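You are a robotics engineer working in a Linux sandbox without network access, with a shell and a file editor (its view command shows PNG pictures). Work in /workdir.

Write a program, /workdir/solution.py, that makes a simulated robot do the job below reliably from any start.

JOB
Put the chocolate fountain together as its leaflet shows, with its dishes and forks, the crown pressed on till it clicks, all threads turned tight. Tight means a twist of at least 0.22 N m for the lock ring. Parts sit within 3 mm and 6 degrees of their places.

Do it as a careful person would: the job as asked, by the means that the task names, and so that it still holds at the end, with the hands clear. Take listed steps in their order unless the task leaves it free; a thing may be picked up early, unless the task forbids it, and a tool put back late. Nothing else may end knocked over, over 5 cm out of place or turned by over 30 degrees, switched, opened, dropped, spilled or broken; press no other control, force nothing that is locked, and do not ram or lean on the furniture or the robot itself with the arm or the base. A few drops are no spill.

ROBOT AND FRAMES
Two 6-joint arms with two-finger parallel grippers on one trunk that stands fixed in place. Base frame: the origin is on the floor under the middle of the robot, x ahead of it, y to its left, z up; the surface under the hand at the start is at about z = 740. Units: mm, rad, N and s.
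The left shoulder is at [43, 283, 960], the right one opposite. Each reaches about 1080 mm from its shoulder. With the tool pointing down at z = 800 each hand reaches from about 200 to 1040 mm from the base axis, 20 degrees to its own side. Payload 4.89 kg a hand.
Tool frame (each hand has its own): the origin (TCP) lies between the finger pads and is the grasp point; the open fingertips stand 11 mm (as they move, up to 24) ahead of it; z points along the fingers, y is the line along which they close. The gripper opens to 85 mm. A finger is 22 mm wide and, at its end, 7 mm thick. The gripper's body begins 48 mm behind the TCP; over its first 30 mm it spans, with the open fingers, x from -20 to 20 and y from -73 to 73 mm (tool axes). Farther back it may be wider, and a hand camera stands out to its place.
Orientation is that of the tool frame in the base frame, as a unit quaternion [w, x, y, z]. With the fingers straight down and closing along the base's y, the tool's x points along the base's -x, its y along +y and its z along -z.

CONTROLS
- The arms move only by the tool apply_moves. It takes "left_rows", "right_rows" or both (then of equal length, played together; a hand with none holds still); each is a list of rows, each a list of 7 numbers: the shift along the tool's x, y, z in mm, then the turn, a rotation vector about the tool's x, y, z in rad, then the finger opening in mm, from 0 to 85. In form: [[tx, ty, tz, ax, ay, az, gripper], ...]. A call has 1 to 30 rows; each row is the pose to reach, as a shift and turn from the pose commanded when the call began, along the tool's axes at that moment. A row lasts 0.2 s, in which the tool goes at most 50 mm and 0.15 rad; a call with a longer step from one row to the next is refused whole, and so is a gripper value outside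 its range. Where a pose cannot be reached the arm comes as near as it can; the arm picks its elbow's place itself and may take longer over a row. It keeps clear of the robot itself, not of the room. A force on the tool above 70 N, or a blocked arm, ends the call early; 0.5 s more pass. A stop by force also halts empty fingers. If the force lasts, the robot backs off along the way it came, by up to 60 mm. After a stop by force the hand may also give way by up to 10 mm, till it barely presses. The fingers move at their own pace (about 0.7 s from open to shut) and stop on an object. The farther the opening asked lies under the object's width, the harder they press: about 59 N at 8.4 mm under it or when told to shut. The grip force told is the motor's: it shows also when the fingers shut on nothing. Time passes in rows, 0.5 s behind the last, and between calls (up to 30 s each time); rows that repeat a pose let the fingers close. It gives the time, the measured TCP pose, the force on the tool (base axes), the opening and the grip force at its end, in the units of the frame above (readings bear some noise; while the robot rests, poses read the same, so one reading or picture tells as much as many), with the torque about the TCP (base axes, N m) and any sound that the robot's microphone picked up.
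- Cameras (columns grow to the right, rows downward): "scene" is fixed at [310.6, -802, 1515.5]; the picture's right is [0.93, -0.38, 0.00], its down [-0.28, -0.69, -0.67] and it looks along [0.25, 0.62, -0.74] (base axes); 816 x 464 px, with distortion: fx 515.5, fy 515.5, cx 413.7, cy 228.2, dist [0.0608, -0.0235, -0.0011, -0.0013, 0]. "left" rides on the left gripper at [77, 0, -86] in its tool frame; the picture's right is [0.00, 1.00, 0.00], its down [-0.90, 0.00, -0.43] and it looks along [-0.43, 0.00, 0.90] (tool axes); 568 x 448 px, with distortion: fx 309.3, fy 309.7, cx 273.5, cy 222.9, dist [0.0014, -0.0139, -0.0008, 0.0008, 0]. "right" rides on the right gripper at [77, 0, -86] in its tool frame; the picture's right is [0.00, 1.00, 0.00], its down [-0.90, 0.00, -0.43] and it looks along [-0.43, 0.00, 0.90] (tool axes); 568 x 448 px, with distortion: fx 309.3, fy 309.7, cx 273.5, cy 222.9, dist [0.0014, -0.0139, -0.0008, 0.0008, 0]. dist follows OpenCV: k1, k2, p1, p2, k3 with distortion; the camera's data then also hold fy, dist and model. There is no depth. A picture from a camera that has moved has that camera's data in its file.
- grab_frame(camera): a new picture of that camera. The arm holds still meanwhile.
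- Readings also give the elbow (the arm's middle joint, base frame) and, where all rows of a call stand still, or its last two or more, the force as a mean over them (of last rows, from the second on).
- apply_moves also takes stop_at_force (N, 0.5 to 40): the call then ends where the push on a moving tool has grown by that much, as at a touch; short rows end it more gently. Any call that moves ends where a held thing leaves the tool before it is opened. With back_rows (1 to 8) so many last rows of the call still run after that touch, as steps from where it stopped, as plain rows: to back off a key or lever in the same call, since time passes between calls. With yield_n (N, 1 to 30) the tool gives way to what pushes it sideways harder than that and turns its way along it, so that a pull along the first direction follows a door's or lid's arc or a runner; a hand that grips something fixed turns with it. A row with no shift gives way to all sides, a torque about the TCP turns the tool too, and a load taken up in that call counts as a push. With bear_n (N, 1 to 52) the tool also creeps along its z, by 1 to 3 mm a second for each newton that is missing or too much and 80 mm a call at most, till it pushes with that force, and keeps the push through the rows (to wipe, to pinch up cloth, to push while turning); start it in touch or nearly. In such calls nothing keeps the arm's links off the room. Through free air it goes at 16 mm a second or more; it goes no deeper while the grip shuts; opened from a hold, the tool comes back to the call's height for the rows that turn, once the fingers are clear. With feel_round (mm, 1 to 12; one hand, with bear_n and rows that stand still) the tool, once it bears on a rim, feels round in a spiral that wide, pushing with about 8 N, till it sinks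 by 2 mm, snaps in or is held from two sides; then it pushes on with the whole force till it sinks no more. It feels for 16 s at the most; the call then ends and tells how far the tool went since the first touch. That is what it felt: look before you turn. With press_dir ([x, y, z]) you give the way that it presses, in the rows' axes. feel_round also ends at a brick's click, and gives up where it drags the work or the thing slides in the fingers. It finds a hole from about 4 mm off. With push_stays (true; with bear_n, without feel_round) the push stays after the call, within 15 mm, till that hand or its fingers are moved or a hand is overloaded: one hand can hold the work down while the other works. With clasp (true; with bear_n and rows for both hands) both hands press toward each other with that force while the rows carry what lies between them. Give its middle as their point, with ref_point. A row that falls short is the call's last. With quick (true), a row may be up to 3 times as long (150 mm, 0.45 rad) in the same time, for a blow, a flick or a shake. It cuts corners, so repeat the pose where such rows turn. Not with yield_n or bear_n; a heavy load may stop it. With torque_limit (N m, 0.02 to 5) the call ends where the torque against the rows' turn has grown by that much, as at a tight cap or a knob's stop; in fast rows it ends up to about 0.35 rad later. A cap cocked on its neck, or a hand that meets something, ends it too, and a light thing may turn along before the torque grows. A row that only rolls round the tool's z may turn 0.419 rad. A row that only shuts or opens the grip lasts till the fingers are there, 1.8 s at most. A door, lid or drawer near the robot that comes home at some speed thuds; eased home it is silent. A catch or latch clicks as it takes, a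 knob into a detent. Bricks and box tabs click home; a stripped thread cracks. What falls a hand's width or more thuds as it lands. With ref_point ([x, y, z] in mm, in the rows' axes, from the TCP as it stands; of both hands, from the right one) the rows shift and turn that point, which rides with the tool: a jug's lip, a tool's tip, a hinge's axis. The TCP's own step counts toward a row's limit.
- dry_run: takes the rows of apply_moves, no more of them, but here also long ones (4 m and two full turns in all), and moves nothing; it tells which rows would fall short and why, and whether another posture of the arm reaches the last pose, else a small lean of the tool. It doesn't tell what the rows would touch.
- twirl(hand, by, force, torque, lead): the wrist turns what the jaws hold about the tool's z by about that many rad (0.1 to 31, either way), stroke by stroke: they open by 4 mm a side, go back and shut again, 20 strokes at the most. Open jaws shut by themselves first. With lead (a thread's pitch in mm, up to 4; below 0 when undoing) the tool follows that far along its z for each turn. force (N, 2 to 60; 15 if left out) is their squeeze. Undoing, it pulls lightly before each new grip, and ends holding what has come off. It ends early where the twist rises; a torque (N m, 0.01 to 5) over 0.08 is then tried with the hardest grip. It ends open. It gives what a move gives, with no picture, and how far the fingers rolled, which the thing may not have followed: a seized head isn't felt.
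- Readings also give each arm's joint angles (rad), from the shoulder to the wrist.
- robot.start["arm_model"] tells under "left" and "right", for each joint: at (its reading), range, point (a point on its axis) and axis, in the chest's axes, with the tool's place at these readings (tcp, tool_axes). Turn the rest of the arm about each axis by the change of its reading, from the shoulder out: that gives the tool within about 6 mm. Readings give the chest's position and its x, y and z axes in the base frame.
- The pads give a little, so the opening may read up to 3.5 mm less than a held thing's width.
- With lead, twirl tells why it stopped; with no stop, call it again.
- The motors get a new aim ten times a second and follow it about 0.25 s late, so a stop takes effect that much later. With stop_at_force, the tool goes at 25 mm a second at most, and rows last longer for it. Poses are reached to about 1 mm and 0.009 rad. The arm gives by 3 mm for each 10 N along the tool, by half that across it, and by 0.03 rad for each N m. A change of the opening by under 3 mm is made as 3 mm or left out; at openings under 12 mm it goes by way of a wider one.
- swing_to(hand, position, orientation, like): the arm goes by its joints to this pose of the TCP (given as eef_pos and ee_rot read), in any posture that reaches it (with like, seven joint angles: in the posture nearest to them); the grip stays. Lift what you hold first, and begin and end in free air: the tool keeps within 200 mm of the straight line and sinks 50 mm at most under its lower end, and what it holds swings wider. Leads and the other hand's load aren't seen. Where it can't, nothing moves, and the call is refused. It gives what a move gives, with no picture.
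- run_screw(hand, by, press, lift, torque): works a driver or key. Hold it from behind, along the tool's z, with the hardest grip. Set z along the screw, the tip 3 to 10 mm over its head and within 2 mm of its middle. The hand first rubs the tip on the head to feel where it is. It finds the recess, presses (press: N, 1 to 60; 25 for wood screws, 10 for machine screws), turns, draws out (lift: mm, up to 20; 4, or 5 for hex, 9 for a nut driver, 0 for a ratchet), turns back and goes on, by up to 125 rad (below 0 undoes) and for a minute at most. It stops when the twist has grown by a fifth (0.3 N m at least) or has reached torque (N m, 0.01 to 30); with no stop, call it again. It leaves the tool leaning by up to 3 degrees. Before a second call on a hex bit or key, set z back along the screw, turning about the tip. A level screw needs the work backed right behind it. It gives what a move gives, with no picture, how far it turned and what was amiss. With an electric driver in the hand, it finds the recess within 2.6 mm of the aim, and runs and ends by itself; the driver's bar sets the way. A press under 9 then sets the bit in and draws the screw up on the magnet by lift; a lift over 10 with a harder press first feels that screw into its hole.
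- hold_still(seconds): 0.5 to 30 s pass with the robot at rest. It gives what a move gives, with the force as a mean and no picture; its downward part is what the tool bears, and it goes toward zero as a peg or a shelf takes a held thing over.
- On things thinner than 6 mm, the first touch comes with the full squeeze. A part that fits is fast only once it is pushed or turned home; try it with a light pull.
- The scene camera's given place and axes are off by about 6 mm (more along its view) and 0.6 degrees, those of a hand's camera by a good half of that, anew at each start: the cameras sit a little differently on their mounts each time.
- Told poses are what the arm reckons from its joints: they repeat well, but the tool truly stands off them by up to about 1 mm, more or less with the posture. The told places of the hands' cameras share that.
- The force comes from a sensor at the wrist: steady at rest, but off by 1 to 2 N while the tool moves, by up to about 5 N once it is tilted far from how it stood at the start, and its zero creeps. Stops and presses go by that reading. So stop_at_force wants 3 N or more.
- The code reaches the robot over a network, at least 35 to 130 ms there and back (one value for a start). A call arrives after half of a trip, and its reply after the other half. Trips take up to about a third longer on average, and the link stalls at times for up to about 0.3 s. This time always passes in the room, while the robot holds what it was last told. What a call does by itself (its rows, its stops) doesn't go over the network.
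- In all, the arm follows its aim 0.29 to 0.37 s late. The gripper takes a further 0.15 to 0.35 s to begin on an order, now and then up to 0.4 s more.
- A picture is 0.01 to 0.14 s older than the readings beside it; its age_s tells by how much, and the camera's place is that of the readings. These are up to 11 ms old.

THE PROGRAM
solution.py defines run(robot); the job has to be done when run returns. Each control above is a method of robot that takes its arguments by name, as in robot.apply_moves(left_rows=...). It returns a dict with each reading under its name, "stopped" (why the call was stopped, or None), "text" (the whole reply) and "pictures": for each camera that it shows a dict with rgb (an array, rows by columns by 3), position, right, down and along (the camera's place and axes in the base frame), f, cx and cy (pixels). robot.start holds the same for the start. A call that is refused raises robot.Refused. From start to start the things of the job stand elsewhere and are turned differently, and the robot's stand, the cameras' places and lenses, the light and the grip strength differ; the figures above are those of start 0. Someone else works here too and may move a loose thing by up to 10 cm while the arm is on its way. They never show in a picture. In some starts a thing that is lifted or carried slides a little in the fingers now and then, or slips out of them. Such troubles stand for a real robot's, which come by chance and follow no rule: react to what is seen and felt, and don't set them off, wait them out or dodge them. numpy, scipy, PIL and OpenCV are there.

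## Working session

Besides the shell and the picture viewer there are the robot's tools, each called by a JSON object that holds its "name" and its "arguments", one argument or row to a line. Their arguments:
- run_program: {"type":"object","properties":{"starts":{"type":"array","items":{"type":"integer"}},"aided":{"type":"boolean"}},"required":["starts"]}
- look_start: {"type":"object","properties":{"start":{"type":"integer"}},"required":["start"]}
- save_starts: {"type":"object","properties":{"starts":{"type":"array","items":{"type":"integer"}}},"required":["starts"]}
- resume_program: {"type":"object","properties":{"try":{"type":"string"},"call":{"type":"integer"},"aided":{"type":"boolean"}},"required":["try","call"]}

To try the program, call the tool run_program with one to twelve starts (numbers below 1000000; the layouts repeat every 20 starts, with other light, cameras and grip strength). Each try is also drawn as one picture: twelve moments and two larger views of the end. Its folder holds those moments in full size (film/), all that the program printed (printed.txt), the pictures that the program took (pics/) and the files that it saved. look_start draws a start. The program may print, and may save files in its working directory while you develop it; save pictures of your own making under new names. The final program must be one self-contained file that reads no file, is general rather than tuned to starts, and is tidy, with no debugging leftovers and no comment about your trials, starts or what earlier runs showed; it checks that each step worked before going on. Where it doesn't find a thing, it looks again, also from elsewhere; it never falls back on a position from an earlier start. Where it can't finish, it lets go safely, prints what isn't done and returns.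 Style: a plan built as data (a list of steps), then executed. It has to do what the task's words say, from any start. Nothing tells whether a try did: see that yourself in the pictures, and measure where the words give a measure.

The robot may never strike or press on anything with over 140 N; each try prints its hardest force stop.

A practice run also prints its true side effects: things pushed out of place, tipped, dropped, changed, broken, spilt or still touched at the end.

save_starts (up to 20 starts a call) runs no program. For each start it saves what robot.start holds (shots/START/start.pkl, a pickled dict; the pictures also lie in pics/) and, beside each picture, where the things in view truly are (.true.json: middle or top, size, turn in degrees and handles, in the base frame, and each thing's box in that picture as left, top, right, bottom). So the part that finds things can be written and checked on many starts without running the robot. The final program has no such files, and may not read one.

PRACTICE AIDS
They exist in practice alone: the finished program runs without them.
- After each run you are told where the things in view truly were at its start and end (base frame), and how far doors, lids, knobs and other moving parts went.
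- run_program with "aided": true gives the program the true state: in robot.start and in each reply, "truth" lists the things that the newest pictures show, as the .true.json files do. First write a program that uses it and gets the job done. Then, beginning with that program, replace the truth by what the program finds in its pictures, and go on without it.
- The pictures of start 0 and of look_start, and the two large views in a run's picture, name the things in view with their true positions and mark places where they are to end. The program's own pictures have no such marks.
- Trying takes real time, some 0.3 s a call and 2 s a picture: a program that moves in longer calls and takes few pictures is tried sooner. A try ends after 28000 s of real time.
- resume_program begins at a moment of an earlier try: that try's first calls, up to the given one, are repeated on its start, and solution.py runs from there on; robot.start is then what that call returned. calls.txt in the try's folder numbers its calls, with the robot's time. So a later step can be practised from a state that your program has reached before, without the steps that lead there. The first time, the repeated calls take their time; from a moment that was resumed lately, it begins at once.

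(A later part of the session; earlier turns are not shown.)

```bash
cd /workdir; cat src/d_arm.py
```

```text
# ---------------------------------------------------------------- the arms

class Setback(Exception):
    """Something went otherwise than planned; the step has to look anew (round place) and try again."""

    def __init__(self, message, place=None):
        super().__init__(message)
        self.place = place


class Impasse(Exception):
    """The job can't go on."""


def gripper_balls(opening):
    """The hand as balls (x, y, z, radius) in the tool frame, and how many of them are the pads."""
    groups = []
    for box, half in gripper_boxes(opening):
        radius = half.min()
        grid = [np.linspace(radius - h, h - radius, int(np.ceil((h - radius) / radius - 0.2)) + 1) for h in half]
        centres = box.outer(list(itertools.product(*grid)))
        groups.append(np.c_[centres, np.full(len(centres), radius)])
    housing = [(0, 0, z, 42) for z in range(-120, -300, -30)]
    camera = [(82, 0, -97, 26), (50, 0, -105, 22), (-42, 0, -100, 24)]
    return np.vstack(groups + [housing, camera]), sum(map(len, groups[:4]))


def attitude_angles(R):
    """Yaw, pitch and roll of tool axes; the inverse of attitude."""
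    flipped = R @ attitude(0)
    yaw = np.arctan2(flipped[1, 0] - flipped[0, 1], flipped[0, 0] + flipped[1, 1])
    swing = turn_vector(turn(-UP * yaw) @ flipped)
    return np.array([yaw, -swing[1], swing[0]])


def between(start, goal, step, twist=0.14):
    """Poses on the straight way from start (left out) to goal."""
    shift, swing = goal.p - start.p, turn_vector(goal.R @ start.R.T)
    count = max(1, int(np.ceil(max(length(shift) / step, length(swing) / twist))))
    return [Pose(start.p + shift * k / count, turn(swing * k / count) @ start.R) for k in range(1, count + 1)]


class Arm:
    """One arm with its gripper and camera."""

    def __init__(self, robot, side):
        self.robot, self.side, self.sign = robot, side, 1 if side == 'left' else -1
        self.shoulder = np.array(robot.start['chest position']) + [60, 420 * self.sign, 0]
        self.home = Pose([420, 520 * self.sign, 1100], attitude(0))
        self.opening = 85.0
        self.held = None  # the Thing in the fingers, its pose in the tool frame
        self.clicked = False  # whether a snap was heard since the last grasp
        self.retreat = None  # the pose to go back to while the hand is among things
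        self.read(robot.start)
        self.aim, self.readings = self.tool, 3
        self.mount = Mount(self.tool.inverse() @ told_pose(robot.start['pictures'][side]))

    def read(self, reply):
        w, x, y, z = reply[self.side + '_ee_rot']
        self.tool = Pose(reply[self.side + '_eef_pos'], Rotation.from_quat([x, y, z, w]).as_matrix())
        self.width = reply[self.side + '_width']

    def follow(self, reply, aim):
        """Keeps track of the commanded pose, from which the rows count; aim is None if it is unknown."""
        self.read(reply)
        known = aim is not None and length(self.tool.p - aim.p) < 3
        aim = aim or self.aim
        self.readings = self.readings + 1 if known else 1
        swing = turn_vector(self.tool.R @ aim.R.T)
        share = 1 if length(swing) > 0.02 else min(1 / self.readings, 0.2)
        self.aim = Pose(aim.p + (self.tool.p - aim.p) / self.readings, turn(swing * share) @ aim.R)

    def play(self, poses, **options):
        """Moves through the poses; tells whether the call was stopped by a touch or by a slide."""
        for first in range(0, len(poses), 30):
            batch = poses[first:first + 30]
            steps = [self.aim.inverse() @ pose for pose in batch]
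            rows = np.array([[*step.p, *turn_vector(step.R), self.opening] for step in steps])
            reply = self.robot.apply_moves(**{self.side + '_rows': rows.tolist()}, **options)
            self.follow(reply, None if reply['stopped'] or 'bear_n' in options else batch[-1])
            self.clicked |= 'snap' in reply['text']
            said(self, reply, options)  #dev
            if self.lost_load():
                source = self.held.source.middle
                raise Setback(f'the {self.held.shape.name} slipped out of the fingers', (source + 2 * self.tool.p) / 3)
            if reply['stopped']:
                if not options and 'left the tool' not in reply['stopped']:
                    raise Setback(f'a move was stopped: {reply["stopped"]}', self.tool.p)
                return True
        return False

    def lost_load(self):
        return self.held and self.width < self.opening + (5 if self.opening else 1.6)

    def glide(self, goal, step=20):
        if all(self.play(between(self.aim, goal, step)) for _ in range(4)):
            raise Setback('the arm keeps being stopped')

    def back_out(self, goal):
        """Leaves a narrow place for the open."""
        self.retreat = goal
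        self.glide(goal, step=12)
        self.retreat = None

    def creep(self, goal, force=8):
        """Goes slowly toward goal, till it gets there or touches something."""
        return self.play(between(self.aim, goal, 4, 0.02), stop_at_force=force)

    def bear_down(self, force, **options):
        self.play([self.aim] * 3, bear_n=force, press_dir=(-UP @ self.aim.R).tolist(), **options)

    def spread(self):
        """Has the fingers open wide during the next move, unless they hold something."""
        self.opening = self.opening if self.held else 85.0

    def set_fingers(self, opening):
        self.opening = float(np.clip(opening, 0, 85))
        self.play([self.aim] * 2)

    def look(self):
        reply = self.robot.grab_frame(camera=self.side)
        view = View(reply['pictures'][self.side], self.width, self.mount)
        note('TOOLDIFF', view.tool.p - self.tool.p) if length(view.tool.p - self.tool.p) > 1.2 else None  #dev
        self.tool = view.tool
        shot(self, view, reply)  #dev
        return view

    def posture(self, places, axes):
        """For tool poses: the arm's spare reach, its last joint's angle, and balls round its links."""
        along = axes[:, :, 2]
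        wrist = places - 242 * along
        out = wrist - self.shoulder
        heading = np.arctan2(out[:, 1], out[:, 0]) + self.sign * np.arcsin(134 / np.maximum(length(out[:, :2]), 135))
        side = np.c_[-np.sin(heading), np.cos(heading), 0 * heading]
        ahead = unit(np.cross(along, side))
        bend = wrist - 100 * ahead
        forearm_end = bend + 134 * self.sign * side
        span = forearm_end - self.shoulder
        stretch = np.clip(length(span), 100, 816)[:, None]
        part = (stretch ** 2 + 425 ** 2 - 392 ** 2) / (2 * stretch)
        elbow = self.shoulder + unit(span) * part + np.cross(unit(span), side) * np.sqrt(425 ** 2 - part ** 2)
        spare = np.min([812 - length(span), length(out[:, :2]) - 260, np.minimum(bend, wrist)[:, 0] - 90,
                        (0.92 - np.abs((along * side).sum(1))) * 400], 0)
        roll = np.arctan2((ahead * axes[:, :, 1]).sum(1), -(ahead * axes[:, :, 0]).sum(1))
        links = [(bend - 25 * ahead, wrist, 4), (forearm_end + 25 * self.sign * side, bend, 5), (elbow, forearm_end, 10)]
        return spare, roll, np.concatenate([np.linspace(a, b, n, axis=1) for a, b, n in links], 1)

    def balls(self, poses, opening, load=None):
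        """For tool poses: centres and radii of balls round hand, load and arm, pads first; and posture."""
        hand, pads = gripper_balls(opening)
        if load:
            hull = load.pose.outer(load.shape.hull[::max(1, len(load.shape.hull) // 150)])
            hand = np.vstack([hand, np.c_[hull, np.zeros(len(hull))]])
        places, axes = np.array([pose.p for pose in poses]), np.array([pose.R for pose in poses])
        spare, roll, links = self.posture(places, axes)
        centres = np.concatenate([places[:, None] + hand[:, :3] @ axes.transpose(0, 2, 1), links], 1)
        return centres, np.r_[hand[:, 3], np.full(links.shape[1], 47.0)], pads, spare, roll


# ---------------------------------------------------------------- choosing poses and ways

ROLL_LIMIT = 2.9
AMPLE = FAR - 12


class Plane:
    """Everything beyond a plane, as an obstacle: the table top or the wall."""

    def __init__(self, normal, offset):
        self.normal, self.offset = np.array(normal, float), offset

    def distance(self, points):
        return points @ self.normal - self.offset


def gaps(obstacle, centres, radii):
    """The free room between each ball and an obstacle, up to AMPLE. Large balls are probed near their skin."""
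    distance, large = obstacle.distance(centres), radii > 12
    probes = np.vstack([np.eye(3), -np.eye(3)]) * (radii[large] - 12)[:, None, None]
    room = np.where(distance < FAR - 1, distance - radii, AMPLE)
    skin = obstacle.distance(centres[..., large, None, :] + probes).min(-1) - 12
    room[..., large] = np.minimum(room[..., large], skin)
    return np.minimum(room, AMPLE)


def crowding(room, scale):
    """A cost that is 1 in touch and nil with ample room."""
    return np.exp(-room / scale) - np.exp(-AMPLE / scale)


def strain(arm, poses, rise, opening, obstacles, target=None, load=None):
    """How ill each pose, and the way straight down to it from rise above, suits the arm.

    Under 1 is easy; inf is out of reach or in collision. The pads may come close to the target.
    """
    cost = np.array([0.0 if pose.axis[2] < -0.38 else np.inf for pose in poses])
    for lift in sorted({rise, min(rise, 15), *np.arange(0, rise, 30)}, reverse=True):
        live = np.flatnonzero(np.isfinite(cost))
        if not len(live):
            break
        centres, radii, pads, spare, roll = arm.balls([poses[i] + UP * lift for i in live], opening, load)
        here = np.where((spare > 0) & (np.abs(roll) < ROLL_LIMIT), 2 * np.exp(-np.abs(spare) / 25)
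                        + np.exp((np.abs(roll) - ROLL_LIMIT) * 4) + 0.03 * np.abs(roll), np.inf)
        able = np.isfinite(here)
        for obstacle in obstacles:
            room = gaps(obstacle, centres[able], radii)
            tips, rest = room[:, :pads].min(1), room[:, pads:].min(1)
            if obstacle is target:
                here[able] += 10 * crowding(rest, 2.5) + 10 * crowding(tips, 1)
            elif isinstance(obstacle, Cloud):
                here[able] += 10 * crowding(np.minimum(tips, rest), 8)
            else:
                here[able] += np.where(rest > 1, 10 * crowding(rest, 7), np.inf)
                if not isinstance(obstacle, Plane):
                    here[able] += np.where(tips > 0, 5 * crowding(tips, 2.5), np.inf)
        cost[live] = np.maximum(cost[live], here)
    return cost


def route(start, goal, stops, swing):
    """Poses from start by way of the stops to goal; the tool turns between the first and last stop."""
    places = np.array([start.p, *stops, goal.p])
    legs = length(np.diff(places[1:-1], axis=0)) + 1
    shares = np.r_[0, 0, np.cumsum(legs) / legs.sum(), 1]
    angles, poses = attitude_angles(start.R), []
    for a, b, low, high in zip(places, places[1:], shares, shares[1:]):
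        count = int(np.ceil(max(length(b - a) / 35, np.abs(swing).sum() * (high - low) / 0.14)))
        poses += [Pose(a + (b - a) * k, attitude(*(angles + swing * (low + (high - low) * k))))
                  for k in np.arange(1, count + 1) / max(count, 1)]
    return poses or [goal]


def find_way(arm, goal, obstacles, margin=22):
    """The shortest of some simple ways to goal that keeps the margin, else the one with most room."""
    def room(poses):
        centres, radii, _, spare, roll = arm.balls(poses, arm.width, arm.held)
        if spare.min() < least_spare or np.abs(np.diff(roll)).max(initial=0) > 1:
            return np.full(len(obstacles), -np.inf)
        return np.array([gaps(obstacle, centres, radii).min() for obstacle in obstacles])

    start = arm.aim
    least_spare = min(0, arm.balls([start, goal], arm.width)[3].min() - 1)
    wanted = np.minimum(margin, np.minimum(room([start]), room([goal])) - 1.5)
    short = attitude_angles(goal.R) - attitude_angles(start.R)
    short[0] = wrap(short[0])
    swings = [short, short - [np.copysign(2 * np.pi, short[0]), 0, 0]]
    ways = []
    for top in max(start.p[2], goal.p[2]) + np.array([0, 40, 80, 130, 190, 260]):
        for z0, z1 in itertools.product({start.p[2], top}, {goal.p[2], top}):
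            first, last = np.r_[start.p[:2], z0], np.r_[goal.p[:2], z1]
            ways.append([first, last])
            ways += [[first, np.r_[(first + last)[:2] / 2 + 130 * np.array([np.cos(a), np.sin(a)]), top], last]
                     for a in circle(6)]
    ways.sort(key=lambda stops: length(np.diff([start.p, *stops, goal.p], axis=0)).sum() + 60 * len(stops))
    best = (-np.inf, None)
    for stops, swing in itertools.product(ways, swings):
        poses = route(start, goal, stops, swing)
        free = room([start] + poses)
        best = max(best, (free[free < wanted].min(initial=margin), poses), key=lambda entry: entry[0])
        if best[0] >= margin:
            break
    note('way', round(best[0], 1), len(best[1] or [])) if best[0] < 20 else None  #dev
    if best[0] < 4:
        raise Setback('there is no free way for the arm')
    return best[1]


def pinch(point, yaw, pitch, depth, width):
    """The tool pose whose pads, shut to width, lie round a point and reach depth below it."""
    slope, side = np.tan(abs(pitch)) + 1e-6, 1 if pitch >= 0 else -1
    behind = depth * slope
    ahead = min(depth / slope, 22 / np.cos(pitch) - behind)
    corner = point - UP * depth - side * (ahead - behind) / 2 * np.array([np.cos(yaw), np.sin(yaw), 0])
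    R = attitude(yaw, pitch)
    return Pose(corner - R @ [11 * side, 0, fingertip(width)], R)


def grips(thing):
    """Ways to take a part, as (cost, tool poses); the poses of a way differ by a turn about its axis.

    A part that lies is best taken with the hand leant halfway toward its top, the camera uppermost.
    """
    part, pose = thing.shape, thing.pose
    low, high = part.band
    if pose.lean > 0.6 and part is not BASIN:
        holds, yaws = [(0, (low + high) / 2), (2, part.height / 2)], [pose.heading]
        if pose.lean > 2.7:
            holds, yaws = [(0, part.height / 3)], pose.heading + circle(24)
        elif part in (AUGER, TOWER):
            holds.append((2.5, 18))
        for (cost, height), flip, back in itertools.product(holds, (0, 1), (0.785, 0.6, 0.95, 0.3, 1.15, 0, -0.4)):
            point = pose.outer(UP * height)
            depth = min(point[2] - TABLE - 1.2, 9)
            yield cost + 2 * abs(back - 0.785) + 2 * flip, [
                pinch(point, yaw + flip * np.pi, back if flip else -back, depth, part.width) for yaw in yaws]
        return
    if part is BASIN:
        tools = []
        for side in (-1, 1):
            R = attitude(0, 0, -0.4 * side)
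            tools.append((0, Pose(np.array([0, 66 * side, low]) - R[:, 2] * fingertip(part.width), R)))
    else:
        tools = [(1.5 * abs(pitch) + 0.3 * (pitch < 0), pinch(UP * (low + high) / 2, 0, pitch, (high - low) / 2, part.width))
                 for pitch in (0, 0.25, 0.45, 0.6, 0.75, 0.9, 1.05, -0.3, -0.55, -0.75, -0.95)]
    upright = Pose(pose.p, righting(pose.axis).T)
    for cost, tool in tools:
        yield cost, [upright @ Pose(R=turn(UP * yaw)) @ tool for yaw in circle(24)]


def righting(axis):
    """The least turn that sets an axis upright."""
    return turn(unit(np.cross(axis + [1e-6, 0, 0], UP)) * np.arccos(np.clip(axis[2], -1, 1)))


def clamped(thing, tool):
    """The thing as a load in the tool frame, where the pads push it as they shut on it."""
    pose = tool.inverse() @ thing.pose
    if thing.shape is not BASIN:
        spot = UP * pose.inner([0, 0, 12])[2]
        R = turn(np.cross(pose.axis, unit(pose.axis * [1, 0, 1]))) @ pose.R
        pose = Pose(pose.outer(spot) * [1, 0, 1] - R @ spot, R)
    return Thing(thing.shape, pose, thing)


def span(load):
    """How wide a load is between the pads."""
    part = load.shape
    x, y, z = load.pose.outer(part.hull).T
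    covered = (np.abs(x) < 11) & (np.abs(z - fingertip(part.width) + 19) < 19)
    return 2 * np.abs(y[covered]).max() if part is not BASIN and covered.any() else part.width


def carrying(tool, load, place, spin=0.0, tilt=0.0):
    """The pose, turned by spin from the nearest to tool, that holds the load upright with its foot at place.

    With tilt, the load leans by that much, to the side that brings the fingers down.
    """
    R = turn(UP * spin) @ righting(tool.R @ load.pose.axis) @ tool.R
    R = turn(unit(np.cross(UP, R[:, 2])) * tilt) @ R
    return Pose(place - R @ load.pose.p, R)
```

```bash
cd /workdir; cat src/a_geometry.py src/b_shapes.py
```

```text
"""Puts the chocolate fountain together as its leaflet shows.

The parts are found by matching models of their edges to the pictures of the hand cameras, which
are first calibrated on the fountain's base. Grasps and paths are chosen by reach and clearance.
The job itself is the list PLAN at the end of the file. Units: mm, rad, N.
"""
import copy
import itertools
from dataclasses import dataclass

import cv2
import numpy as np
from scipy.spatial import cKDTree
from scipy.spatial.transform import Rotation

TABLE = 740.0
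UP = np.array([0.0, 0.0, 1.0])
FAR = 40.0  # distances are only told apart up to this


# ---------------------------------------------------------------- geometry

def turn(vector):
    return Rotation.from_rotvec(vector).as_matrix()


def turn_vector(matrix):
    return Rotation.from_matrix(matrix).as_rotvec()


def length(vectors):
    return np.linalg.norm(vectors, axis=-1)


def unit(vectors):
    return vectors / (length(vectors)[..., None] + 1e-12)


def wrap(angle):
    return (angle + np.pi) % (2 * np.pi) - np.pi


def attitude(yaw, pitch=0.0, roll=0.0):
    """Tool axes with the fingers down, then leant toward the heading yaw by pitch."""
    return turn(UP * yaw) @ turn([roll, -pitch, 0]) @ np.diag([-1.0, 1.0, -1.0])


class Pose:
    """A frame: its origin p and its axes as the columns of R."""

    def __init__(self, p=(0, 0, 0), R=None):
        self.p = np.array(p, float)
        self.R = np.eye(3) if R is None else R

    def __matmul__(self, other):
        return Pose(self.outer(other.p), self.R @ other.R)

    def __add__(self, shift):
        return Pose(self.p + shift, self.R)

    def __sub__(self, shift):
        return Pose(self.p - shift, self.R)

    @property
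    def axis(self):
        return self.R[:, 2]

    @property
    def lean(self):
        return np.arccos(np.clip(self.R[2, 2], -1, 1))

    @property
    def heading(self):
        return np.arctan2(self.R[1, 2], self.R[0, 2])

    def inverse(self):
        return Pose(-self.R.T @ self.p, self.R.T)

    def outer(self, points):
        return np.asarray(points) @ self.R.T + self.p

    def inner(self, points):
        return (np.asarray(points) - self.p) @ self.R


def outline(radius, core=(0, 0), spacing=3.0):
    """Points round a rounded rectangle (a circle if core is nil), with their outward normals."""
    count = int(np.ceil(max(radius, 5) * np.pi / 2 / spacing))
    angles = (np.arange(4 * count) + 0.5) * np.pi / 2 / count
    normals = [np.c_[np.cos(angles), np.sin(angles)]]
    centres = [np.sign(normals[0]) * core]
    for across, side in itertools.product((0, 1), (-1, 1)):
        count = int(2 * core[1 - across] / spacing)
        normal, along = np.eye(2)[across] * side, np.eye(2)[1 - across]
        steps = ((np.arange(count) + 0.5) * 2 / max(count, 1) - 1)[:, None]
        normals.append(np.tile(normal, (count, 1)))
        centres.append((normal + along * steps) * core)
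    return np.vstack(centres) + radius * np.vstack(normals), np.vstack(normals)


def rim(radius, z, at=(0, 0), core=(0, 0), spacing=3.0):
    """A level edge, as rows of point and tangent."""
    points, normals = outline(radius, core, spacing)
    ones = np.ones(len(points))
    return np.c_[points + at, z * ones, -normals[:, 1], normals[:, 0], 0 * ones]


def line(start, end, spacing=3.0):
    """A straight edge, as rows of point and tangent."""
    start, span = np.array(start, float), np.subtract(end, start, dtype=float)
    count = int(np.ceil(length(span) / spacing))
    points = start + span * (np.arange(count)[:, None] + 0.5) / count
    return np.c_[points, np.tile(unit(span), (count, 1))]


class Solid:
    """An anticlockwise profile [(r, z), ...] swept round the z axis or round a rectangle."""

    CELL = 0.25

    def __init__(self, profile, at=(0, 0), core=(0, 0)):
        self.at, self.core = np.array(at, float), np.array(core, float)
        self.starts = np.array(profile, float)
        self.spans = np.roll(self.starts, -1, 0) - self.starts
        self.normals = unit(self.spans[:, ::-1] * [1, -1])
        self.low = self.starts[:, 1].min() - FAR
        self.table = self._distance_table()
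        self.edges, self.faces = self._mesh()

    def _surface(self):
        """Indices of the profile's sides, less the one that lies on the axis."""
        return np.flatnonzero((self.starts[:, 0] > 0) | (self.spans[:, 0] != 0))

    def _distance_table(self):
        r_end, z_end = self.starts.max(0) + FAR
        grid = np.stack(np.meshgrid(np.arange(0, r_end, self.CELL),
                                    np.arange(self.low, z_end, self.CELL), indexing='ij'), -1)
        distance, inside = np.full(grid.shape[:2], FAR), np.zeros(grid.shape[:2], bool)
        for i in self._surface():
            offset, span = grid - self.starts[i], self.spans[i]
            share = np.clip(offset @ span / (span @ span), 0, 1)
            distance = np.minimum(distance, length(offset - share[..., None] * span))
            if span[1]:
                level = (offset[..., 1] + 1e-6) / span[1]
                inside ^= (level >= 0) & (level < 1) & (offset[..., 0] < level * span[0])
        return np.where(inside, -distance, distance).astype(np.float32)

    def _mesh(self):
        """Edges that may form the silhouette, and the normals of the faces on their two sides."""
        def raised(directions, normal):
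            return np.c_[directions * normal[0], np.full(len(directions), normal[1])]

        angles = (np.arange(64) + 0.5) * np.pi / 32
        before, here, after = (np.c_[np.cos(angles + a), np.sin(angles + a)]
                               for a in (-np.pi / 64, 0, np.pi / 64))
        edges, faces = [], []
        for i in self._surface():
            (r, z), normal = self.starts[i], self.normals[i]
            if r > 0:
                outward = outline(r, self.core)[1]
                edges.append(rim(r, z, self.at, self.core))
                faces.append(np.c_[raised(outward, self.normals[i - 1]), raised(outward, normal)])
            if normal[0]:
                for r, z, dr, dz in line(self.starts[i], self.starts[i] + self.spans[i]):
                    xy = self.at + np.sign(here) * self.core + r * here
                    edges.append(np.c_[xy, np.full(64, z), raised(here, (dr, dz))])
                    faces.append(np.c_[raised(before, normal), raised(after, normal)])
        return np.vstack(edges), np.vstack(faces)

    def silhouette(self, eye):
        sight = eye - self.edges[:, :3]
        first = np.einsum('ij,ij->i', self.faces[:, :3], sight)
        second = np.einsum('ij,ij->i', self.faces[:, 3:], sight)
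        return self.edges[first * second < 0]

    def distance(self, points):
        xy = np.maximum(np.abs(points[..., :2] - self.at) - self.core, 0)
        rows = np.hypot(xy[..., 0], xy[..., 1]) / self.CELL + 0.5
        columns = (points[..., 2] - self.low) / self.CELL + 0.5
        return self.table[np.minimum(rows, len(self.table) - 1).astype(int),
                          np.clip(columns, 0, self.table.shape[1] - 1).astype(int)]


class Flight:
    """The auger's right-handed screw blade."""

    def __init__(self, radius, lead, low, high, thickness):
        self.radius, self.lead, self.low, self.high = radius, lead, low, high
        self.thickness = thickness
        angles = np.arange(0, (high - low) / lead * 2 * np.pi, 0.27)
        rise = lead / (2 * np.pi)
        points = np.c_[radius * np.cos(angles), radius * np.sin(angles), low + rise * angles]
        self.edges = np.c_[points, unit(np.gradient(points, axis=0))]

    def silhouette(self, eye):
        return self.edges

    def distance(self, points):
        x, y, z = np.moveaxis(points, -1, 0)
        phase = wrap((z - self.low) / self.lead * 2 * np.pi - np.arctan2(y, x))
        return np.max([np.abs(phase) * self.lead / (2 * np.pi) - self.thickness / 2,
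                       np.hypot(x, y) - self.radius, self.low - z, z - self.high], 0)


class Wedge:
    """The leaflet, leaning back along x from its foot, with the room that its stand takes."""

    def __init__(self, width, height, slope, depth):
        self.width, self.depth = width, depth
        self.rise = np.array([np.cos(slope), 0, np.sin(slope)])
        self.top = height * self.rise
        side = np.array([0, width / 2, 0])
        corners = [-side, side, side + self.top, self.top - side]
        self.edges = np.vstack([line(corners[i - 1], corners[i], 10) for i in range(4)])

    def silhouette(self, eye):
        return self.edges

    def distance(self, points):
        x, y, z = np.moveaxis(points, -1, 0)
        return np.max([z * self.rise[0] - x * self.rise[2], np.abs(y) - self.width / 2,
                       z - self.top[2], x - self.depth], 0)


class Shape:
    """What a thing looks like: solids, further edges on them, and spots of a telling tint.

    The mark is a spot near which its tint always shows; it rules out most places at a glance.
    """

    def __init__(self, solids, edges, mark, spots=()):
        self.solids, self.mark, self.spots = solids, mark, spots
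        self.edges = np.vstack([np.zeros((0, 6)), *edges])
        self.hull = np.vstack([solid.edges[:, :3] for solid in solids])
        self.radius = length(self.hull[:, :2]).max()
        self.height = self.hull[:, 2].max()
        self.middle = UP * self.height / 2
        self.reach = length(self.hull - self.middle).max()
        self._sketches = {}

    def distance(self, points):
        return np.min([solid.distance(points) for solid in self.solids], 0)

    def edges_from(self, eye):
        """The edges that an eye at this place sees, in the shape's own frame."""
        edges = np.vstack([self.edges] + [solid.silhouette(eye) for solid in self.solids])
        edges = edges[length(np.cross(edges[:, 3:], unit(eye - edges[:, :3]))) > 0.3]
        return edges[unhidden(edges[:, :3], eye, self.distance)]

    def sketch_from(self, eye):
        """A few of those edges, remembered for each rough direction of view."""
        key = tuple(np.round(unit(eye - self.middle) * 7).astype(int))
        if key not in self._sketches:
            edges = self.edges_from(self.middle + unit(np.array(key, float)) * max(400, 4 * self.radius))
            self._sketches[key] = edges[np.linspace(0, len(edges) - 1, 90).astype(int)] \
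                if len(edges) > 90 else edges
        return self._sketches[key]


def free_run(points, rays, ends, distance):
    """How far each ray from its point runs before it meets something; inf if it gets to its end."""
    travelled, hit = np.ones(len(points)), np.zeros(len(points), bool)
    active = np.arange(len(points))
    for _ in range(40):
        if not len(active):
            break
        gap = distance(points[active] + rays[active] * travelled[active, None])
        hit[active[gap < -0.4]] = True
        active, gap = active[gap >= -0.4], gap[gap >= -0.4]
        travelled[active] += np.maximum(gap, 1.0)
        active = active[travelled[active] < ends[active]]
    return np.where(hit, travelled, np.inf)


def unhidden(points, eye, distance):
    """Which points have a free line of sight to the eye."""
    return np.isinf(free_run(points, unit(eye - points), np.minimum(length(eye - points), 300), distance))


@dataclass(eq=False)
class Thing:
    """A shape at a pose."""
    shape: Shape
    pose: Pose
    source: object = None

    @property
    def middle(self):
        return self.pose.outer(self.shape.middle)

    def distance(self, points):
        local = self.pose.inner(points)
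        result = np.full(local.shape[:-1], FAR)
        near = (np.abs(local - self.shape.middle)
                < np.array([self.shape.radius, self.shape.radius, self.shape.middle[2]]) + FAR).all(-1)
        result[near] = self.shape.distance(local[near])
        return result


def distance_to(things, points):
    return np.min([np.full(points.shape[:-1], FAR)] + [thing.distance(points) for thing in things], 0)


# ---------------------------------------------------------------- the things of the job

class Part(Shape):
    """A kind of loose part, with its axis along z and its foot at z = 0.

    width: what lies between the pads that hold it; band: the heights that the pads may cover;
    tilts: the leans of its axis in which it can rest on the table, the usual one first.
    """

    def __init__(self, name, count, width, band, tilts, *looks):
        super().__init__(*looks)
        self.name, self.count, self.width, self.band, self.tilts = name, count, width, band, tilts
        self.round = not any(isinstance(solid, Flight) for solid in self.solids)

    def rests(self, tilts):
        """Poses on a table at z = 0, with the mark over the origin."""
        for tilt in tilts:
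            tipped = turn([0, tilt, 0])
            origin = -tipped @ self.mark[1] * [1, 1, 0] - UP * (self.hull @ tipped[2]).min()
            headings = 1 + int(np.sin(tilt) * (12 + 1.5 * self.reach))
            spins = 1 if self.round else 10 if headings == 1 else 3
            for heading, spin in itertools.product(circle(headings), circle(spins)):
                yield Pose(R=turn(UP * heading)) @ Pose(origin, tipped @ turn(UP * spin))


def circle(count):
    return np.arange(count) * 2 * np.pi / count


def post(radius, low, high):
    return [(0, low), (radius, low), (radius, high), (0, high)]


def ring_of(tint, radius, z):
    return [(tint, (radius * np.cos(a), radius * np.sin(a), z)) for a in circle(4)]


def tier(name, dome, inner):
    """A dome, given from its edge inward, with a collar 12 mm high on top."""
    outer, foot = dome[-1]
    top = foot + 12
    under = [(r - 2.5, max(z - 2.5, 0)) for r, z in reversed(dome[:-2])]
    solid = Solid(dome + [(outer, top), (inner, top), (inner, foot - 2)] + under)
    return Part(name, 1, 2 * outer, (foot + 2, top), [0], [solid],
                [rim(*dome[0]), rim(outer, top), rim(inner, top)], ('busy', (0, 0, top)))


WELLS = [(-83, -68.2), (83, -68.2)]
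HOLES = [(-94, 80), (-94, 38), (94, 80), (94, 38)]
HOLDERS = [(-93.9, 59), (93.9, 59)]

BASE = Shape(
    [Solid(post(31.5, 2.4, 22.9), core=(86, 70)),
     Solid([(0, 23), (66, 23), (63.1, 58.3), (58, 62), (0, 62)]),
     Solid(post(14.9, 62, 92.8)),
     Solid(post(3.2, 93, 106.5)),
     *(Solid(post(11.6, 23, 83.1), at, (0, 23.1)) for at in HOLDERS)],
    [*(rim(22.9, 22.3, at) for at in WELLS),
     *(rim(11.6, z, at, (0, 23.1)) for at in HOLDERS for z in (23, 83.1))],
    ('red', (*HOLDERS[0], 80)),
    [*(('red', (*at, 80)) for at in 2 * HOLDERS), *ring_of('dark', 92, 23)])
LEAFLET = Shape(
    [Wedge(420, 297, np.radians(60), 240)], [], ('white', (5, 0, 8)),
    [('white', (s / 2, y, s * 0.866)) for s in (6, 100, 200, 290) for y in (0, -204, 204)])
DISH = Part(
    'dish', 2, 56, (14, 35), [0, np.pi / 2, np.pi],
    [Solid([(0, 0), (22, 0), (22, 8), (27.6, 12), (28, 35), (24.7, 35), (24.7, 14), (19, 10), (0, 10)])],
    [rim(28, 35), rim(24.7, 35), rim(22, 0)], ('busy', (0, 0, 35)))
BASIN = Part(
    'basin', 1, 3.2, (13, 31), [0],
    [Solid([(15.7, 0), (63, 0), (76.5, 31.5), (73, 31.5), (61.3, 3), (15.7, 3)])],
    [rim(76.5, 31.5), rim(72.2, 30.3), rim(61.3, 3.3), rim(15.7, 3)], ('busy', (0, 0, 3)))
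RING = Part(
    'lock ring', 1, 51, (3, 14), [0],
    [Solid([(16.3, 0), (25.7, 0.5), (25.5, 13.4), (15.2, 13.4), (15, 1.3)])], [rim(15.2, 13.4)],
    ('dark', (0, 0, 7)), ring_of('dark', 20, 14))
AUGER = Part(
    'auger', 1, 21.6, (78, 106), [0, np.pi / 2],
    [Solid([(0, 0), (10.7, 0), (10.7, 15.3), (4, 15.3), (4, 114), (0, 114)]), Flight(11, 16, 19, 105, 2)],
    [rim(10.7, 15.3)], ('busy', (0, 0, 60)), [('grey', (0, 0, z)) for z in (8, 30, 50, 70)])
TOWER = Part(
    'tower', 1, 29.6, (104, 131), [0, 1.66],
    [Solid([(19, 0), (22.8, 0), (22.8, 40), (19.8, 40), (19.8, 70.5), (17.1, 70.5), (17.1, 100),
            (14.9, 100), (14.8, 131.7), (11.4, 131.7), (11.4, 30)])],
    [rim(22.8, 40), rim(19.8, 70.5), rim(17.1, 100), rim(14.8, 131.7), rim(11.4, 131.7)],
    ('busy', (0, 0, 120)))
LARGE_TIER = tier('large tier', [(56.9, 0), (50, 8.5), (40, 17), (30, 21.5), (23.7, 22)], 19.9)
MEDIUM_TIER = tier('medium tier', [(46.9, 0), (41, 7.5), (33, 15), (25, 19.5), (21.1, 20)], 17.2)
SMALL_TIER = tier('small tier', [(37, 0), (33, 6.5), (27, 13.5), (21.5, 17.5), (18.8, 18)], 14.9)
CROWN = Part(
    'crown', 1, 47.6, (12, 32), [0, 1.39, np.pi],
    [Solid([(15, 0), (19.5, 0), (19.5, 18.6), (23.7, 24.8), (21.1, 24.8), (11.8, 15), (11.8, 10), (15, 10)])],
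    [rim(23.7, 24.8), rim(11.8, 15)], ('red', (0, 0, 20)), ring_of('red', 18, 21))
FORK = Part(
    'fork', 4, 12.4, (94, 114), [np.pi / 2],
    [Solid([(0, 0), (1.3, 18), (1.3, 41), (3, 47), (3, 56), (6.3, 56), (6.3, 129.5), (4.8, 132), (0, 132)])],
    [rim(6.3, 56, spacing=1), rim(4.8, 132, spacing=1)],
    ('orange', (0, 0, 94)),
    [*(('orange', (0, 0, z)) for z in (60, 82, 106, 128)), *(('gleam', (0, 0, z)) for z in (10, 30, 50)),
     *(('grey', spot) for spot in ((0, -16, 94), (0, 16, 94), (0, 0, 143)))])
PARTS = [DISH, BASIN, RING, AUGER, TOWER, LARGE_TIER, MEDIUM_TIER, SMALL_TIER, CROWN, FORK]
```

```bash
cd /workdir; cat src/c_vision.py
```

```text
# ---------------------------------------------------------------- the gripper

def fingertip(opening):
    """How far the fingertips stand ahead of the TCP."""
    return np.interp(opening, [0, 13, 30, 45, 56, 70, 85], [24, 24.3, 23.7, 21.6, 19.8, 16.4, 11])


def gripper_boxes(opening):
    """The fingers' links and the palm in the tool frame, each as a centre pose and half sizes."""
    y, z = opening / 2, fingertip(opening)
    knuckle = np.interp(opening, [0, 85], [56, 66])
    links = [((y + 3.75, z - 38), (y + 3.75, z), 11, 3.75),
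             ((y + 10, z - 38), (y + 9, z - 14), 9, 4.5),
             ((y + 28, z - 54), (y + 9, z - 31), 13.5, 7),
             ((12.7, -77), (y + 11, z - 40), 19.5, 6.5),
             ((knuckle, -92), (y + 25, z - 45), 13.5, 6.5),
             ((15, -100), (15, -49), 18, 15)]
    boxes = []
    for (start, end, width, thickness), side in itertools.product(links, (-1, 1)):
        start, end = np.array([[0, side * start[0], start[1]], [0, side * end[0], end[1]]])
        along = unit(end - start)
        boxes.append((Pose((start + end) / 2, np.c_[[1, 0, 0], np.cross(along, [1, 0, 0]), along]),
                      np.array([width, thickness, length(end - start) / 2])))
    return boxes


# ---------------------------------------------------------------- seeing

def ramp(values, low, high):
    return np.clip((values - low) / (high - low), 0, 1)


def blur(image, sigma):
    return cv2.GaussianBlur(image, (0, 0), sigma)


def told_pose(picture):
    axes = np.array([picture['right'], picture['down'], picture['along']], float).T
    return Pose(picture['position'], turn(turn_vector(axes)))


class Mount:
    """How a camera is told to sit on its tool, and how it truly sits in that told frame."""

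    def __init__(self, told):
        self.told, self.pose = told, Pose()


class View:
    """One picture of a hand camera, made ready for matching."""

    def __init__(self, picture, opening, mount):
        self.told, self.mount = told_pose(picture), mount
        self.tool = self.told @ mount.told.inverse()
        self.focus = np.array([picture['f'], picture.get('fy', picture['f'])], float)
        self.centre = np.array([picture['cx'], picture['cy']], float)
        self.size = np.array(picture['rgb'].shape[1::-1])
        matrix = np.r_[np.c_[np.diag(self.focus), self.centre], [UP]]
        maps = cv2.initUndistortRectifyMap(matrix, np.array(picture.get('dist', [0.0] * 5), float), None,
                                           matrix, tuple(map(int, self.size)), cv2.CV_32FC1)
        rgb = cv2.remap(np.asarray(picture['rgb'], np.float32), *maps, cv2.INTER_CUBIC,
                        borderMode=cv2.BORDER_REPLICATE).clip(0, 255)
        self.rgb = rgb.astype(np.uint8) if _D['keep'] or _D['n'] > 15 else None  #dev
        image = blur(rgb, 0.7)
        self.image = (image * 64).astype(np.int16)
        self.free_depth = self._hand_depth(opening)
        self.noise, self.fields = self._edge_fields(image)
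        self.tints = self._tints(image)

    @property
    def camera(self):
        return self.told @ self.mount.pose

    def _hand_depth(self, opening):
        """For each pixel, how far the camera sees before its own hand is in the way."""
        u, v = np.meshgrid(np.arange(1.5, self.size[0], 4), np.arange(1.5, self.size[1], 4))
        camera = self.tool.inverse() @ self.camera
        rays = np.dstack([(np.dstack([u, v]) - self.centre) / self.focus, np.ones_like(u)]) @ camera.R.T
        depth = np.full(u.shape, np.inf)
        for box, half in gripper_boxes(opening):
            ends = np.sort([(side * (half + 1) - box.inner(camera.p)) / (rays @ box.R + 1e-9)
                            for side in (-1, 1)], 0)
            enter, leave = ends[0].max(-1), ends[1].min(-1)
            depth = np.where((enter < leave) & (enter > 0), np.minimum(depth, enter), depth)
        depth = cv2.erode(np.minimum(depth, 1e4).astype(np.int16), np.ones((3, 3)))
        depth = cv2.resize(depth, tuple(map(int, self.size)), interpolation=cv2.INTER_NEAREST)
        depth[:3] = depth[-3:] = depth[:, :3] = depth[:, -3:] = 0
        return depth

    def _edge_fields(self, image):
        """The grain, and at three blurs each pixel's edge strength (up to 127) along twice its normal's angle."""
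        gain = 60 / (blur(image, 2.5) + 25)
        dx, dy = (cv2.Sobel(image, cv2.CV_32F, *order, scale=1 / 8) * gain for order in ((1, 0), (0, 1)))
        energy = (dx * dx + dy * dy).mean(2)
        noise = max(np.sqrt(np.percentile(energy[self.free_depth > 500], 30)), 0.25)
        scale = cv2.dilate(energy, np.ones((3, 3))) + 0.1 * blur(energy, 3) + (2 * noise + 0.9) ** 2
        doubled = np.dstack([(dx * dx - dy * dy).mean(2), 2 * (dx * dy).mean(2)]) / scale[..., None]
        fields = [np.round(127 * blur(doubled, sigma)).astype(np.int8) for sigma in (0.5, 1.2, 3.0)]
        return noise, [field.reshape(-1, 2).T.copy() for field in fields]

    def _tints(self, image):
        """For each tint, how far (up to 255) each pixel has it."""
        red, green, blue = np.moveaxis(np.log(image + 8), -1, 0)
        grey = (np.abs(red - green) < 0.2) & (np.abs(green - blue) < 0.25) & (self.free_depth > 500)
        grey &= green > np.percentile(green, 20)
        warm, yellow, light = (a - (np.median(a[grey]) if grey.any() else 0)
                               for a in (red - green, green - blue, green))
        colour, ridge = np.hypot(warm, yellow), cv2.morphologyEx(light, cv2.MORPH_TOPHAT, np.ones((13, 13)))
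        return {name: (tint * 255).astype(np.uint8) for name, tint in {
            'red': ramp(warm, 0.3, 0.55) * ramp(yellow - 0.45 * warm, 0.12, -0.02),
            'orange': ramp(warm, 0.25, 0.45) * ramp(yellow, 0.15, 0.3),
            'dark': ramp(light, -0.25, -0.55) * ramp(warm, 0.45, 0.25),
            'white': ramp(cv2.dilate(light, np.ones((5, 5))), 0.0, 0.25) * ramp(colour, 0.3, 0.2),
            'gleam': cv2.dilate(ramp(ridge, 0.08, 0.2), np.ones((3, 3))),
            'grey': ramp(colour, 0.4, 0.25),
            'busy': np.hypot(*self.fields[1]).reshape(light.shape) > 38,
        }.items()}

    def _rays(self, points):
        """For points of the base frame: their pixels' columns and rows, and their depths."""
        camera = self.camera
        x, y, z = camera.R.T @ points.reshape(-1, 3).T - (camera.p @ camera.R)[:, None]
        z = np.maximum(z, 1.0)
        return [row.reshape(points.shape[:-1]) for row in
                (x / z * self.focus[0] + self.centre[0], y / z * self.focus[1] + self.centre[1], z)]

    def project(self, points):
        return np.stack(self._rays(points)[:2], -1)

    def locate(self, points):
        """Flat pixel indices of points, and which of them the camera can see."""
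        u, v, depth = self._rays(points)
        width, height = self.size
        index = (v + 0.5).clip(0, height - 1).astype(int) * width + (u + 0.5).clip(0, width - 1).astype(int)
        return index, (depth > 20) & (depth < self.free_depth.take(index))

    def tangents(self, points, directions):
        return unit(self.project(points + directions * 0.1) - self.project(points))

    def agreement(self, points, tangents, level):
        """How well the picture shows an edge along each tangent (-1 to 1), and where it can tell."""
        index, seen = self.locate(points)
        u, v = np.moveaxis(tangents, -1, 0)
        first, second = (field.take(index) for field in self.fields[level])
        return (first * ((v * v - u * u) / 127) - second * (2 * u * v / 127)) * seen, seen

    def edges_of(self, thing, covers=()):
        """Points and directions of a thing's edges that are in sight, and their share of all."""
        eye = self.camera.p
        if not self.locate(thing.pose.outer(thing.shape.hull[::9]))[1].any():
            return np.zeros((0, 3)), np.zeros((0, 3)), 0.0
        edges = thing.shape.edges_from(thing.pose.inner(eye))
        points, directions = thing.pose.outer(edges[:, :3]), edges[:, 3:] @ thing.pose.R.T
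        seen = self.locate(points)[1]
        sight = thing.middle + np.outer(np.linspace(0, 1, 30), eye - thing.middle)
        covers = [cover for cover in covers if cover is not thing
                  and length(sight - cover.middle).min() < cover.shape.reach + thing.shape.reach]
        if covers:
            seen[seen] = unhidden(points[seen], eye, lambda p: distance_to(covers, p))
        return points[seen], directions[seen], seen.mean()

    def without(self, things):
        """This view, less the edges that the things account for."""
        mask = np.ones(self.size[::-1], np.int8)
        for thing in things:
            points, directions, _ = self.edges_of(thing, things)
            strokes = self.project(points[:, None] + directions[:, None] * [[-2], [2]])
            cv2.polylines(mask, list(strokes.round().astype(np.int32)), False, 0, 4)
        view = copy.copy(self)
        view.fields = [field * mask.ravel() for field in self.fields]
        return view

    def nearest_edges(self, pixels, tangents, reach):
        """Offsets across each tangent to the likeliest edge within reach, and whether there is one."""
        normals = tangents[:, ::-1] * [-1, 1]
        steps = np.arange(-reach - 1, reach + 1.01, 0.25)
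        across = pixels[:, None] + normals[:, None] * steps[:, None]
        profile = np.mean([cv2.remap(self.image, (across + tangents[:, None] * side).astype(np.float32), None,
                                     cv2.INTER_LINEAR, borderMode=cv2.BORDER_REPLICATE)
                           for side in (-1.5, 0, 1.5)], 0)
        profile *= 60 / (profile.mean(1, keepdims=True) + 25 * 64)
        slope, steps = length(profile[:, 4:] - profile[:, :-4]) / np.sqrt(3), steps[2:-2]
        inner, enough = slope[:, 1:-1], 1.5 * self.noise + 0.6
        merit = np.minimum(inner, 5 * enough) * (inner >= slope[:, 2:]) * (inner >= slope[:, :-2])
        best = (merit * np.exp(-0.5 * (steps[1:-1] / reach) ** 2)).argmax(1) + 1
        peak = slope[np.arange(len(best)), best]
        weights = np.maximum(slope - 0.6 * peak[:, None], 0) * (np.abs(steps - steps[best, None]) < 1.3)
        return normals, weights @ steps / (weights.sum(1) + 1e-9), merit.max(1) > enough


def match(thing, views, covers=()):
    """How well the pictures show the thing (about 0.5 and more if they do), and how much of it."""
    total = coverage = 0.0
    for view in views:
        points, directions, share = view.edges_of(thing, covers)
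        if len(points):
            total += share * view.agreement(points, view.tangents(points, directions), 0)[0].mean()
            coverage += share
    return total / max(coverage, 1e-6), coverage


def likeliest(motions, thing, view, covers=(), doubt=0.0):
    """The motions, sorted by how well the picture would show the thing's edges after each.

    Each millimetre that a motion shifts an edge counts against it by doubt.
    """
    points, directions, _ = view.edges_of(thing, covers)
    if not len(points):
        return [Pose()]
    points, directions = (rows[::len(rows) // 150 + 1] for rows in (points, directions))
    places, turns = np.array([m.p for m in motions]), np.array([m.R.T for m in motions])
    moved = places[:, None] + points @ turns
    support = view.agreement(moved, view.tangents(moved, directions @ turns), 1)[0].mean(1)
    return [motions[i] for i in np.argsort(doubt * length(moved - points).max(1) - support)]


def fit(things, views, spread, axes=np.eye(3), covers=(), reaches=(4, 3, 2, 1.5, 1.5), calibrate=False):
    """Moves things, as one body, till their edges lie on those in the pictures.

    spread tells how far they may be off: three shifts along the given axes and three turns about
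    them. With calibrate, the cameras' mounts are fitted too.
    """
    mounts = list({id(view.mount): view.mount for view in views}.values()) if calibrate else []
    spread = np.r_[spread, np.tile([2.5, 2.5, 2.5, 0.004, 0.004, 0.004], len(mounts))] + 1e-6
    moved = np.zeros(len(spread))
    for reach in reaches:
        pivot, rows, offsets = things[0].middle, [np.zeros((0, len(spread)))], [np.zeros(0)]
        for view, thing in itertools.product(views, things):
            points, directions, _ = view.edges_of(thing, [*covers, *things])
            if len(points) < 5:
                continue
            camera, pixels = view.camera, view.project(points)
            normals, offset, found = view.nearest_edges(pixels, view.tangents(points, directions), reach)
            local, scaled = camera.inner(points), normals * view.focus
            slopes = np.c_[scaled, -(scaled * local[:, :2]).sum(1) / local[:, 2]] / local[:, 2:]
            world, row = slopes @ camera.R.T, np.zeros((len(points), len(spread)))
            row[:, :6] = np.c_[world @ axes, np.cross(points - pivot, world) @ axes]
            if calibrate:
                first = 6 + 6 * mounts.index(view.mount)
                row[:, first:first + 6] = -np.c_[slopes, np.cross(local, slopes)]
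            rows.append(row[found])
            offsets.append(offset[found])
        rows, offsets, step = np.vstack(rows), np.concatenate(offsets), np.zeros(len(spread))
        for _ in range(4):
            weights = 0.5 / (1 + ((offsets - rows @ step) / (reach / 3)) ** 2)
            step = np.linalg.solve(rows.T @ (rows * weights[:, None]) + np.diag(spread ** -2),
                                   rows.T @ (offsets * weights) - moved / spread ** 2)
        moved += step
        motion = Pose(pivot + axes @ step[:3], turn(axes @ step[3:6])) @ Pose(-pivot)
        for thing in things:
            thing.pose = motion @ thing.pose
        for mount, change in zip(mounts, step[6:].reshape(-1, 6)):
            mount.pose = mount.pose @ Pose(change[:3], turn(change[3:]))


def tint_share(views, spots, pose, shifts=np.zeros((1, 3)), slack=0):
    """How far the pictures show the spots' tints, for the pose moved by each of the shifts."""
    total, count = np.full(len(shifts), 1e-3), np.full(len(shifts), 1e-3)
    for view, (name, spot) in itertools.product(views, spots):
        tint = cv2.dilate(view.tints[name], np.ones((slack, slack))) if slack else view.tints[name]
        index, seen = view.locate(pose.outer(spot) + shifts)
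        total += tint.ravel()[index] / 255 * seen
        count += seen
    return total / count * ((count > 0.5) | (not spots))


def merit(thing, views, covers=()):
    """How sure it is that the thing is there, by its edges, its tints and how much of it is seen."""
    quality, coverage = match(thing, views, covers)
    return quality * coverage / (coverage + 0.5) * tint_share(views, thing.shape.spots, thing.pose)[0]


class Relief:
    """The height of the known things over a patch of the table, for finding parts that fell on them."""

    def __init__(self, things, low, high):
        self.low = low - 150
        grid = lattice(*(np.arange(a, b, 2) for a, b in zip(self.low, high + 150)), [TABLE + 240])
        tops = grid.reshape(-1, 3)
        drops = free_run(tops, np.tile(-UP, (len(tops), 1)), tops[:, 2] - TABLE, lambda p: distance_to(things, p))
        heights = np.maximum(tops[:, 2] - drops, TABLE).reshape(grid.shape[:2]).astype(np.float32)
        self.narrowed, self.widened = cv2.erode(heights, np.ones((3, 3))), cv2.dilate(heights, np.ones((5, 5)))

    def perches(self, part, rest, places):
        """Of the places, raised onto the things, those where a part in this pose would be propped up.

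        A small lean needs no known prop: the part may have pushed a fork under itself as it fell.
        """
        hull = rest.outer(part.hull[np.linspace(0, len(part.hull) - 1, 150).astype(int)])
        cells = sum(np.round(xy / 2).astype(int) @ [self.narrowed.shape[1], 1]
                    for xy in (places[:, None, :2] - self.low, hull[:, :2]))
        heights, ground = (self.narrowed.take(cells) - hull[:, 2]).max(1), self.widened.take(cells)
        near = heights[:, None] + hull[:, 2] - ground < 4
        ahead = (hull - rest.outer(part.middle))[:, :2] @ unit(rest.axis[:2])
        propped = (near & (ahead > -3)).any(1) & (near & (ahead < 3)).any(1) & (ground > TABLE).any(1)
        return np.c_[places[:, :2], heights][propped | (abs(rest.lean - part.tilts[0]) < 0.5)]


def scan(shape, rests, views, low, high, taken, step, level, count, relief):
    """Tries a shape in its resting poses all over a patch of the table, or of its relief; gives the likeliest."""
    grid = lattice(*(np.arange(a, b, step) for a, b in zip(low, high)), [TABLE]).reshape(-1, 3)
    trials, sieved = [], {}
    for rest in rests:
        mark = rest.outer(shape.mark[1])
        key = tuple(mark.round())
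        if relief or key not in sieved:
            places = relief.perches(shape, rest, grid) if relief else grid
            places = places[distance_to(taken, places + mark) > 0]
            sieved[key] = places[tint_share(views, [shape.mark], rest, places, slack=27) > 0.6]
        tinted = tint_share(views, shape.spots, rest, sieved[key])
        places, tinted = sieved[key][tinted > 0.5], tinted[tinted > 0.5]
        cells = np.floor(places[:, :2] / 70) @ [1000, 1]
        for cell in np.unique(cells):
            here = places[cells == cell]
            pose, shifts = rest + here.mean(0), here - here.mean(0)
            total, coverage = np.zeros(len(here)), np.full(len(here), 0.5)
            for view in views:
                if view.locate(pose.outer(shape.hull[::len(shape.hull) // 20]))[1].mean() > 0.1:
                    edges = shape.sketch_from(pose.inner(view.camera.p))
                    points = pose.outer(edges[:, :3])
                    tangents = view.tangents(points, edges[:, 3:] @ pose.R.T)
                    values, seen = view.agreement(points + shifts[:, None], tangents, level)
                    total += values.mean(1)
                    coverage += seen.mean(1)
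            scores = total / coverage * tinted[cells == cell]
            trials += [(scores[i], pose + shifts[i]) for i in np.argsort(-scores)[:3]]
    things, apart = [], max(4 * step, shape.radius / 2)
    for _, pose in sorted(trials, key=lambda trial: -trial[0]):
        thing = Thing(shape, pose)
        if len(things) < count and all(length(thing.middle - other.middle) > apart for other in things):
            things.append(thing)
    return things


def settle(thing, views, covers, reaches):
    """Fits a thing that rests on the table."""
    fit([thing], views, [10, 10, 0, 0, 0, 0.1 if 0.1 < thing.pose.lean < 3 else 1], covers=covers, reaches=reaches)


def search(shape, rests, views, low, high, known=(), step=4.0, count=6):
    """Things of this shape on a patch of the table, each with its merit, the surest first."""
    coarse = shape in (BASE, LEAFLET)
    found = []
    for thing in scan(shape, rests, views, low, high, known, step, 2 if coarse else 1, count, None):
        settle(thing, views, known, (8, 5, 3, 2) if coarse else (3, 3, 2, 1.5))
        if not any(overlap(thing, other) for other in known):
            found.append((merit(thing, views, known), thing))
    return sorted(found, key=lambda entry: -entry[0])


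def search_perched(part, views, low, high, known):
    """Like search, for a part that lies on the known things or leans against them."""
    rests, bare = part.rests(np.arange(0, 2.3, 6 / part.reach)), [view.without(known) for view in views]
    found = []
    for thing in scan(part, rests, bare, low, high, known, 5, 1, 24, Relief(known, low, high)):
        fit([thing], views, [5, 5, 5, 0.15, 0.15, 0.15], covers=known, reaches=(6, 4, 4, 3, 3, 2, 1.5, 1.5))
        hull = thing.pose.outer(part.hull)
        if distance_to(known, hull).min() > -5 and hull[:, 2].min() > TABLE - 3:
            found.append((0.9 * merit(thing, bare, known), thing))
    return found


def overlap(thing, other):
    """Whether two things would take the same room on the table."""
    if thing.shape is LEAFLET or other.shape in (BASE, LEAFLET):
        return (other.distance(thing.pose.outer(thing.shape.hull[::7])) < -3).mean() > 0.03
    first, second = (t.pose.outer(np.outer(np.linspace(0.1, 0.9, 9), UP) * t.shape.height)[:, :2]
                     for t in (thing, other))
    return length(first[:, None] - second).min() < 0.6 * (thing.shape.radius + other.shape.radius)


class Cloud:
    """An obstacle made of balls of one radius."""

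    def __init__(self, centres, radius):
        self.tree, self.radius = cKDTree(np.vstack([centres, [[0, 0, -1e4]]])), radius

    def distance(self, points):
        reach = self.tree.query(points, distance_upper_bound=FAR + self.radius)[0]
        return np.minimum(reach - self.radius, FAR)


def colour_votes(views, points):
    """In how many of the pictures each point looks coloured, and in how many grey."""
    coloured, grey = np.zeros((2, *points.shape[:-1]))
    for view in views:
        index, seen = view.locate(points)
        tinted = cv2.erode(view.tints['grey'], np.ones((5, 5))).ravel()[index] < 128
        coloured += seen & tinted
        grey += seen & ~tinted
    return coloured, grey


def around(point, reach):
    """The corners of a square patch of the table."""
    return point[:2] + np.array([[-reach], [reach + 0.1]])


def lattice(*axes):
    return np.stack(np.meshgrid(*axes, indexing='ij'), -1).astype(float)


def find_front(views):
    """The x from which on the grey table top is seen, and not the floor."""
    points = lattice(range(250, 450, 5), range(-400, 400, 20), [TABLE])
    coloured, grey = (votes.sum((1, 2)) for votes in colour_votes(views, points))
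    return points[grey <= coloured, 0, 0, 0].max(initial=250) + 15


def find_clutter(views, known, low, high):
    """Other things on the table: the room that looks coloured from every side and is no part."""
    cells = lattice(np.arange(low[0], high[0], 9), np.arange(low[1], high[1], 9), TABLE + np.arange(6, 160, 10))
    coloured, grey = colour_votes(views, cells)
    solid = (coloured >= 2) & (grey <= 0.2 * coloured)
    solid[solid] = distance_to(known, cells[solid]) > 14
    return Cloud(cells[np.logical_and.accumulate(solid, -1)], 6)
```

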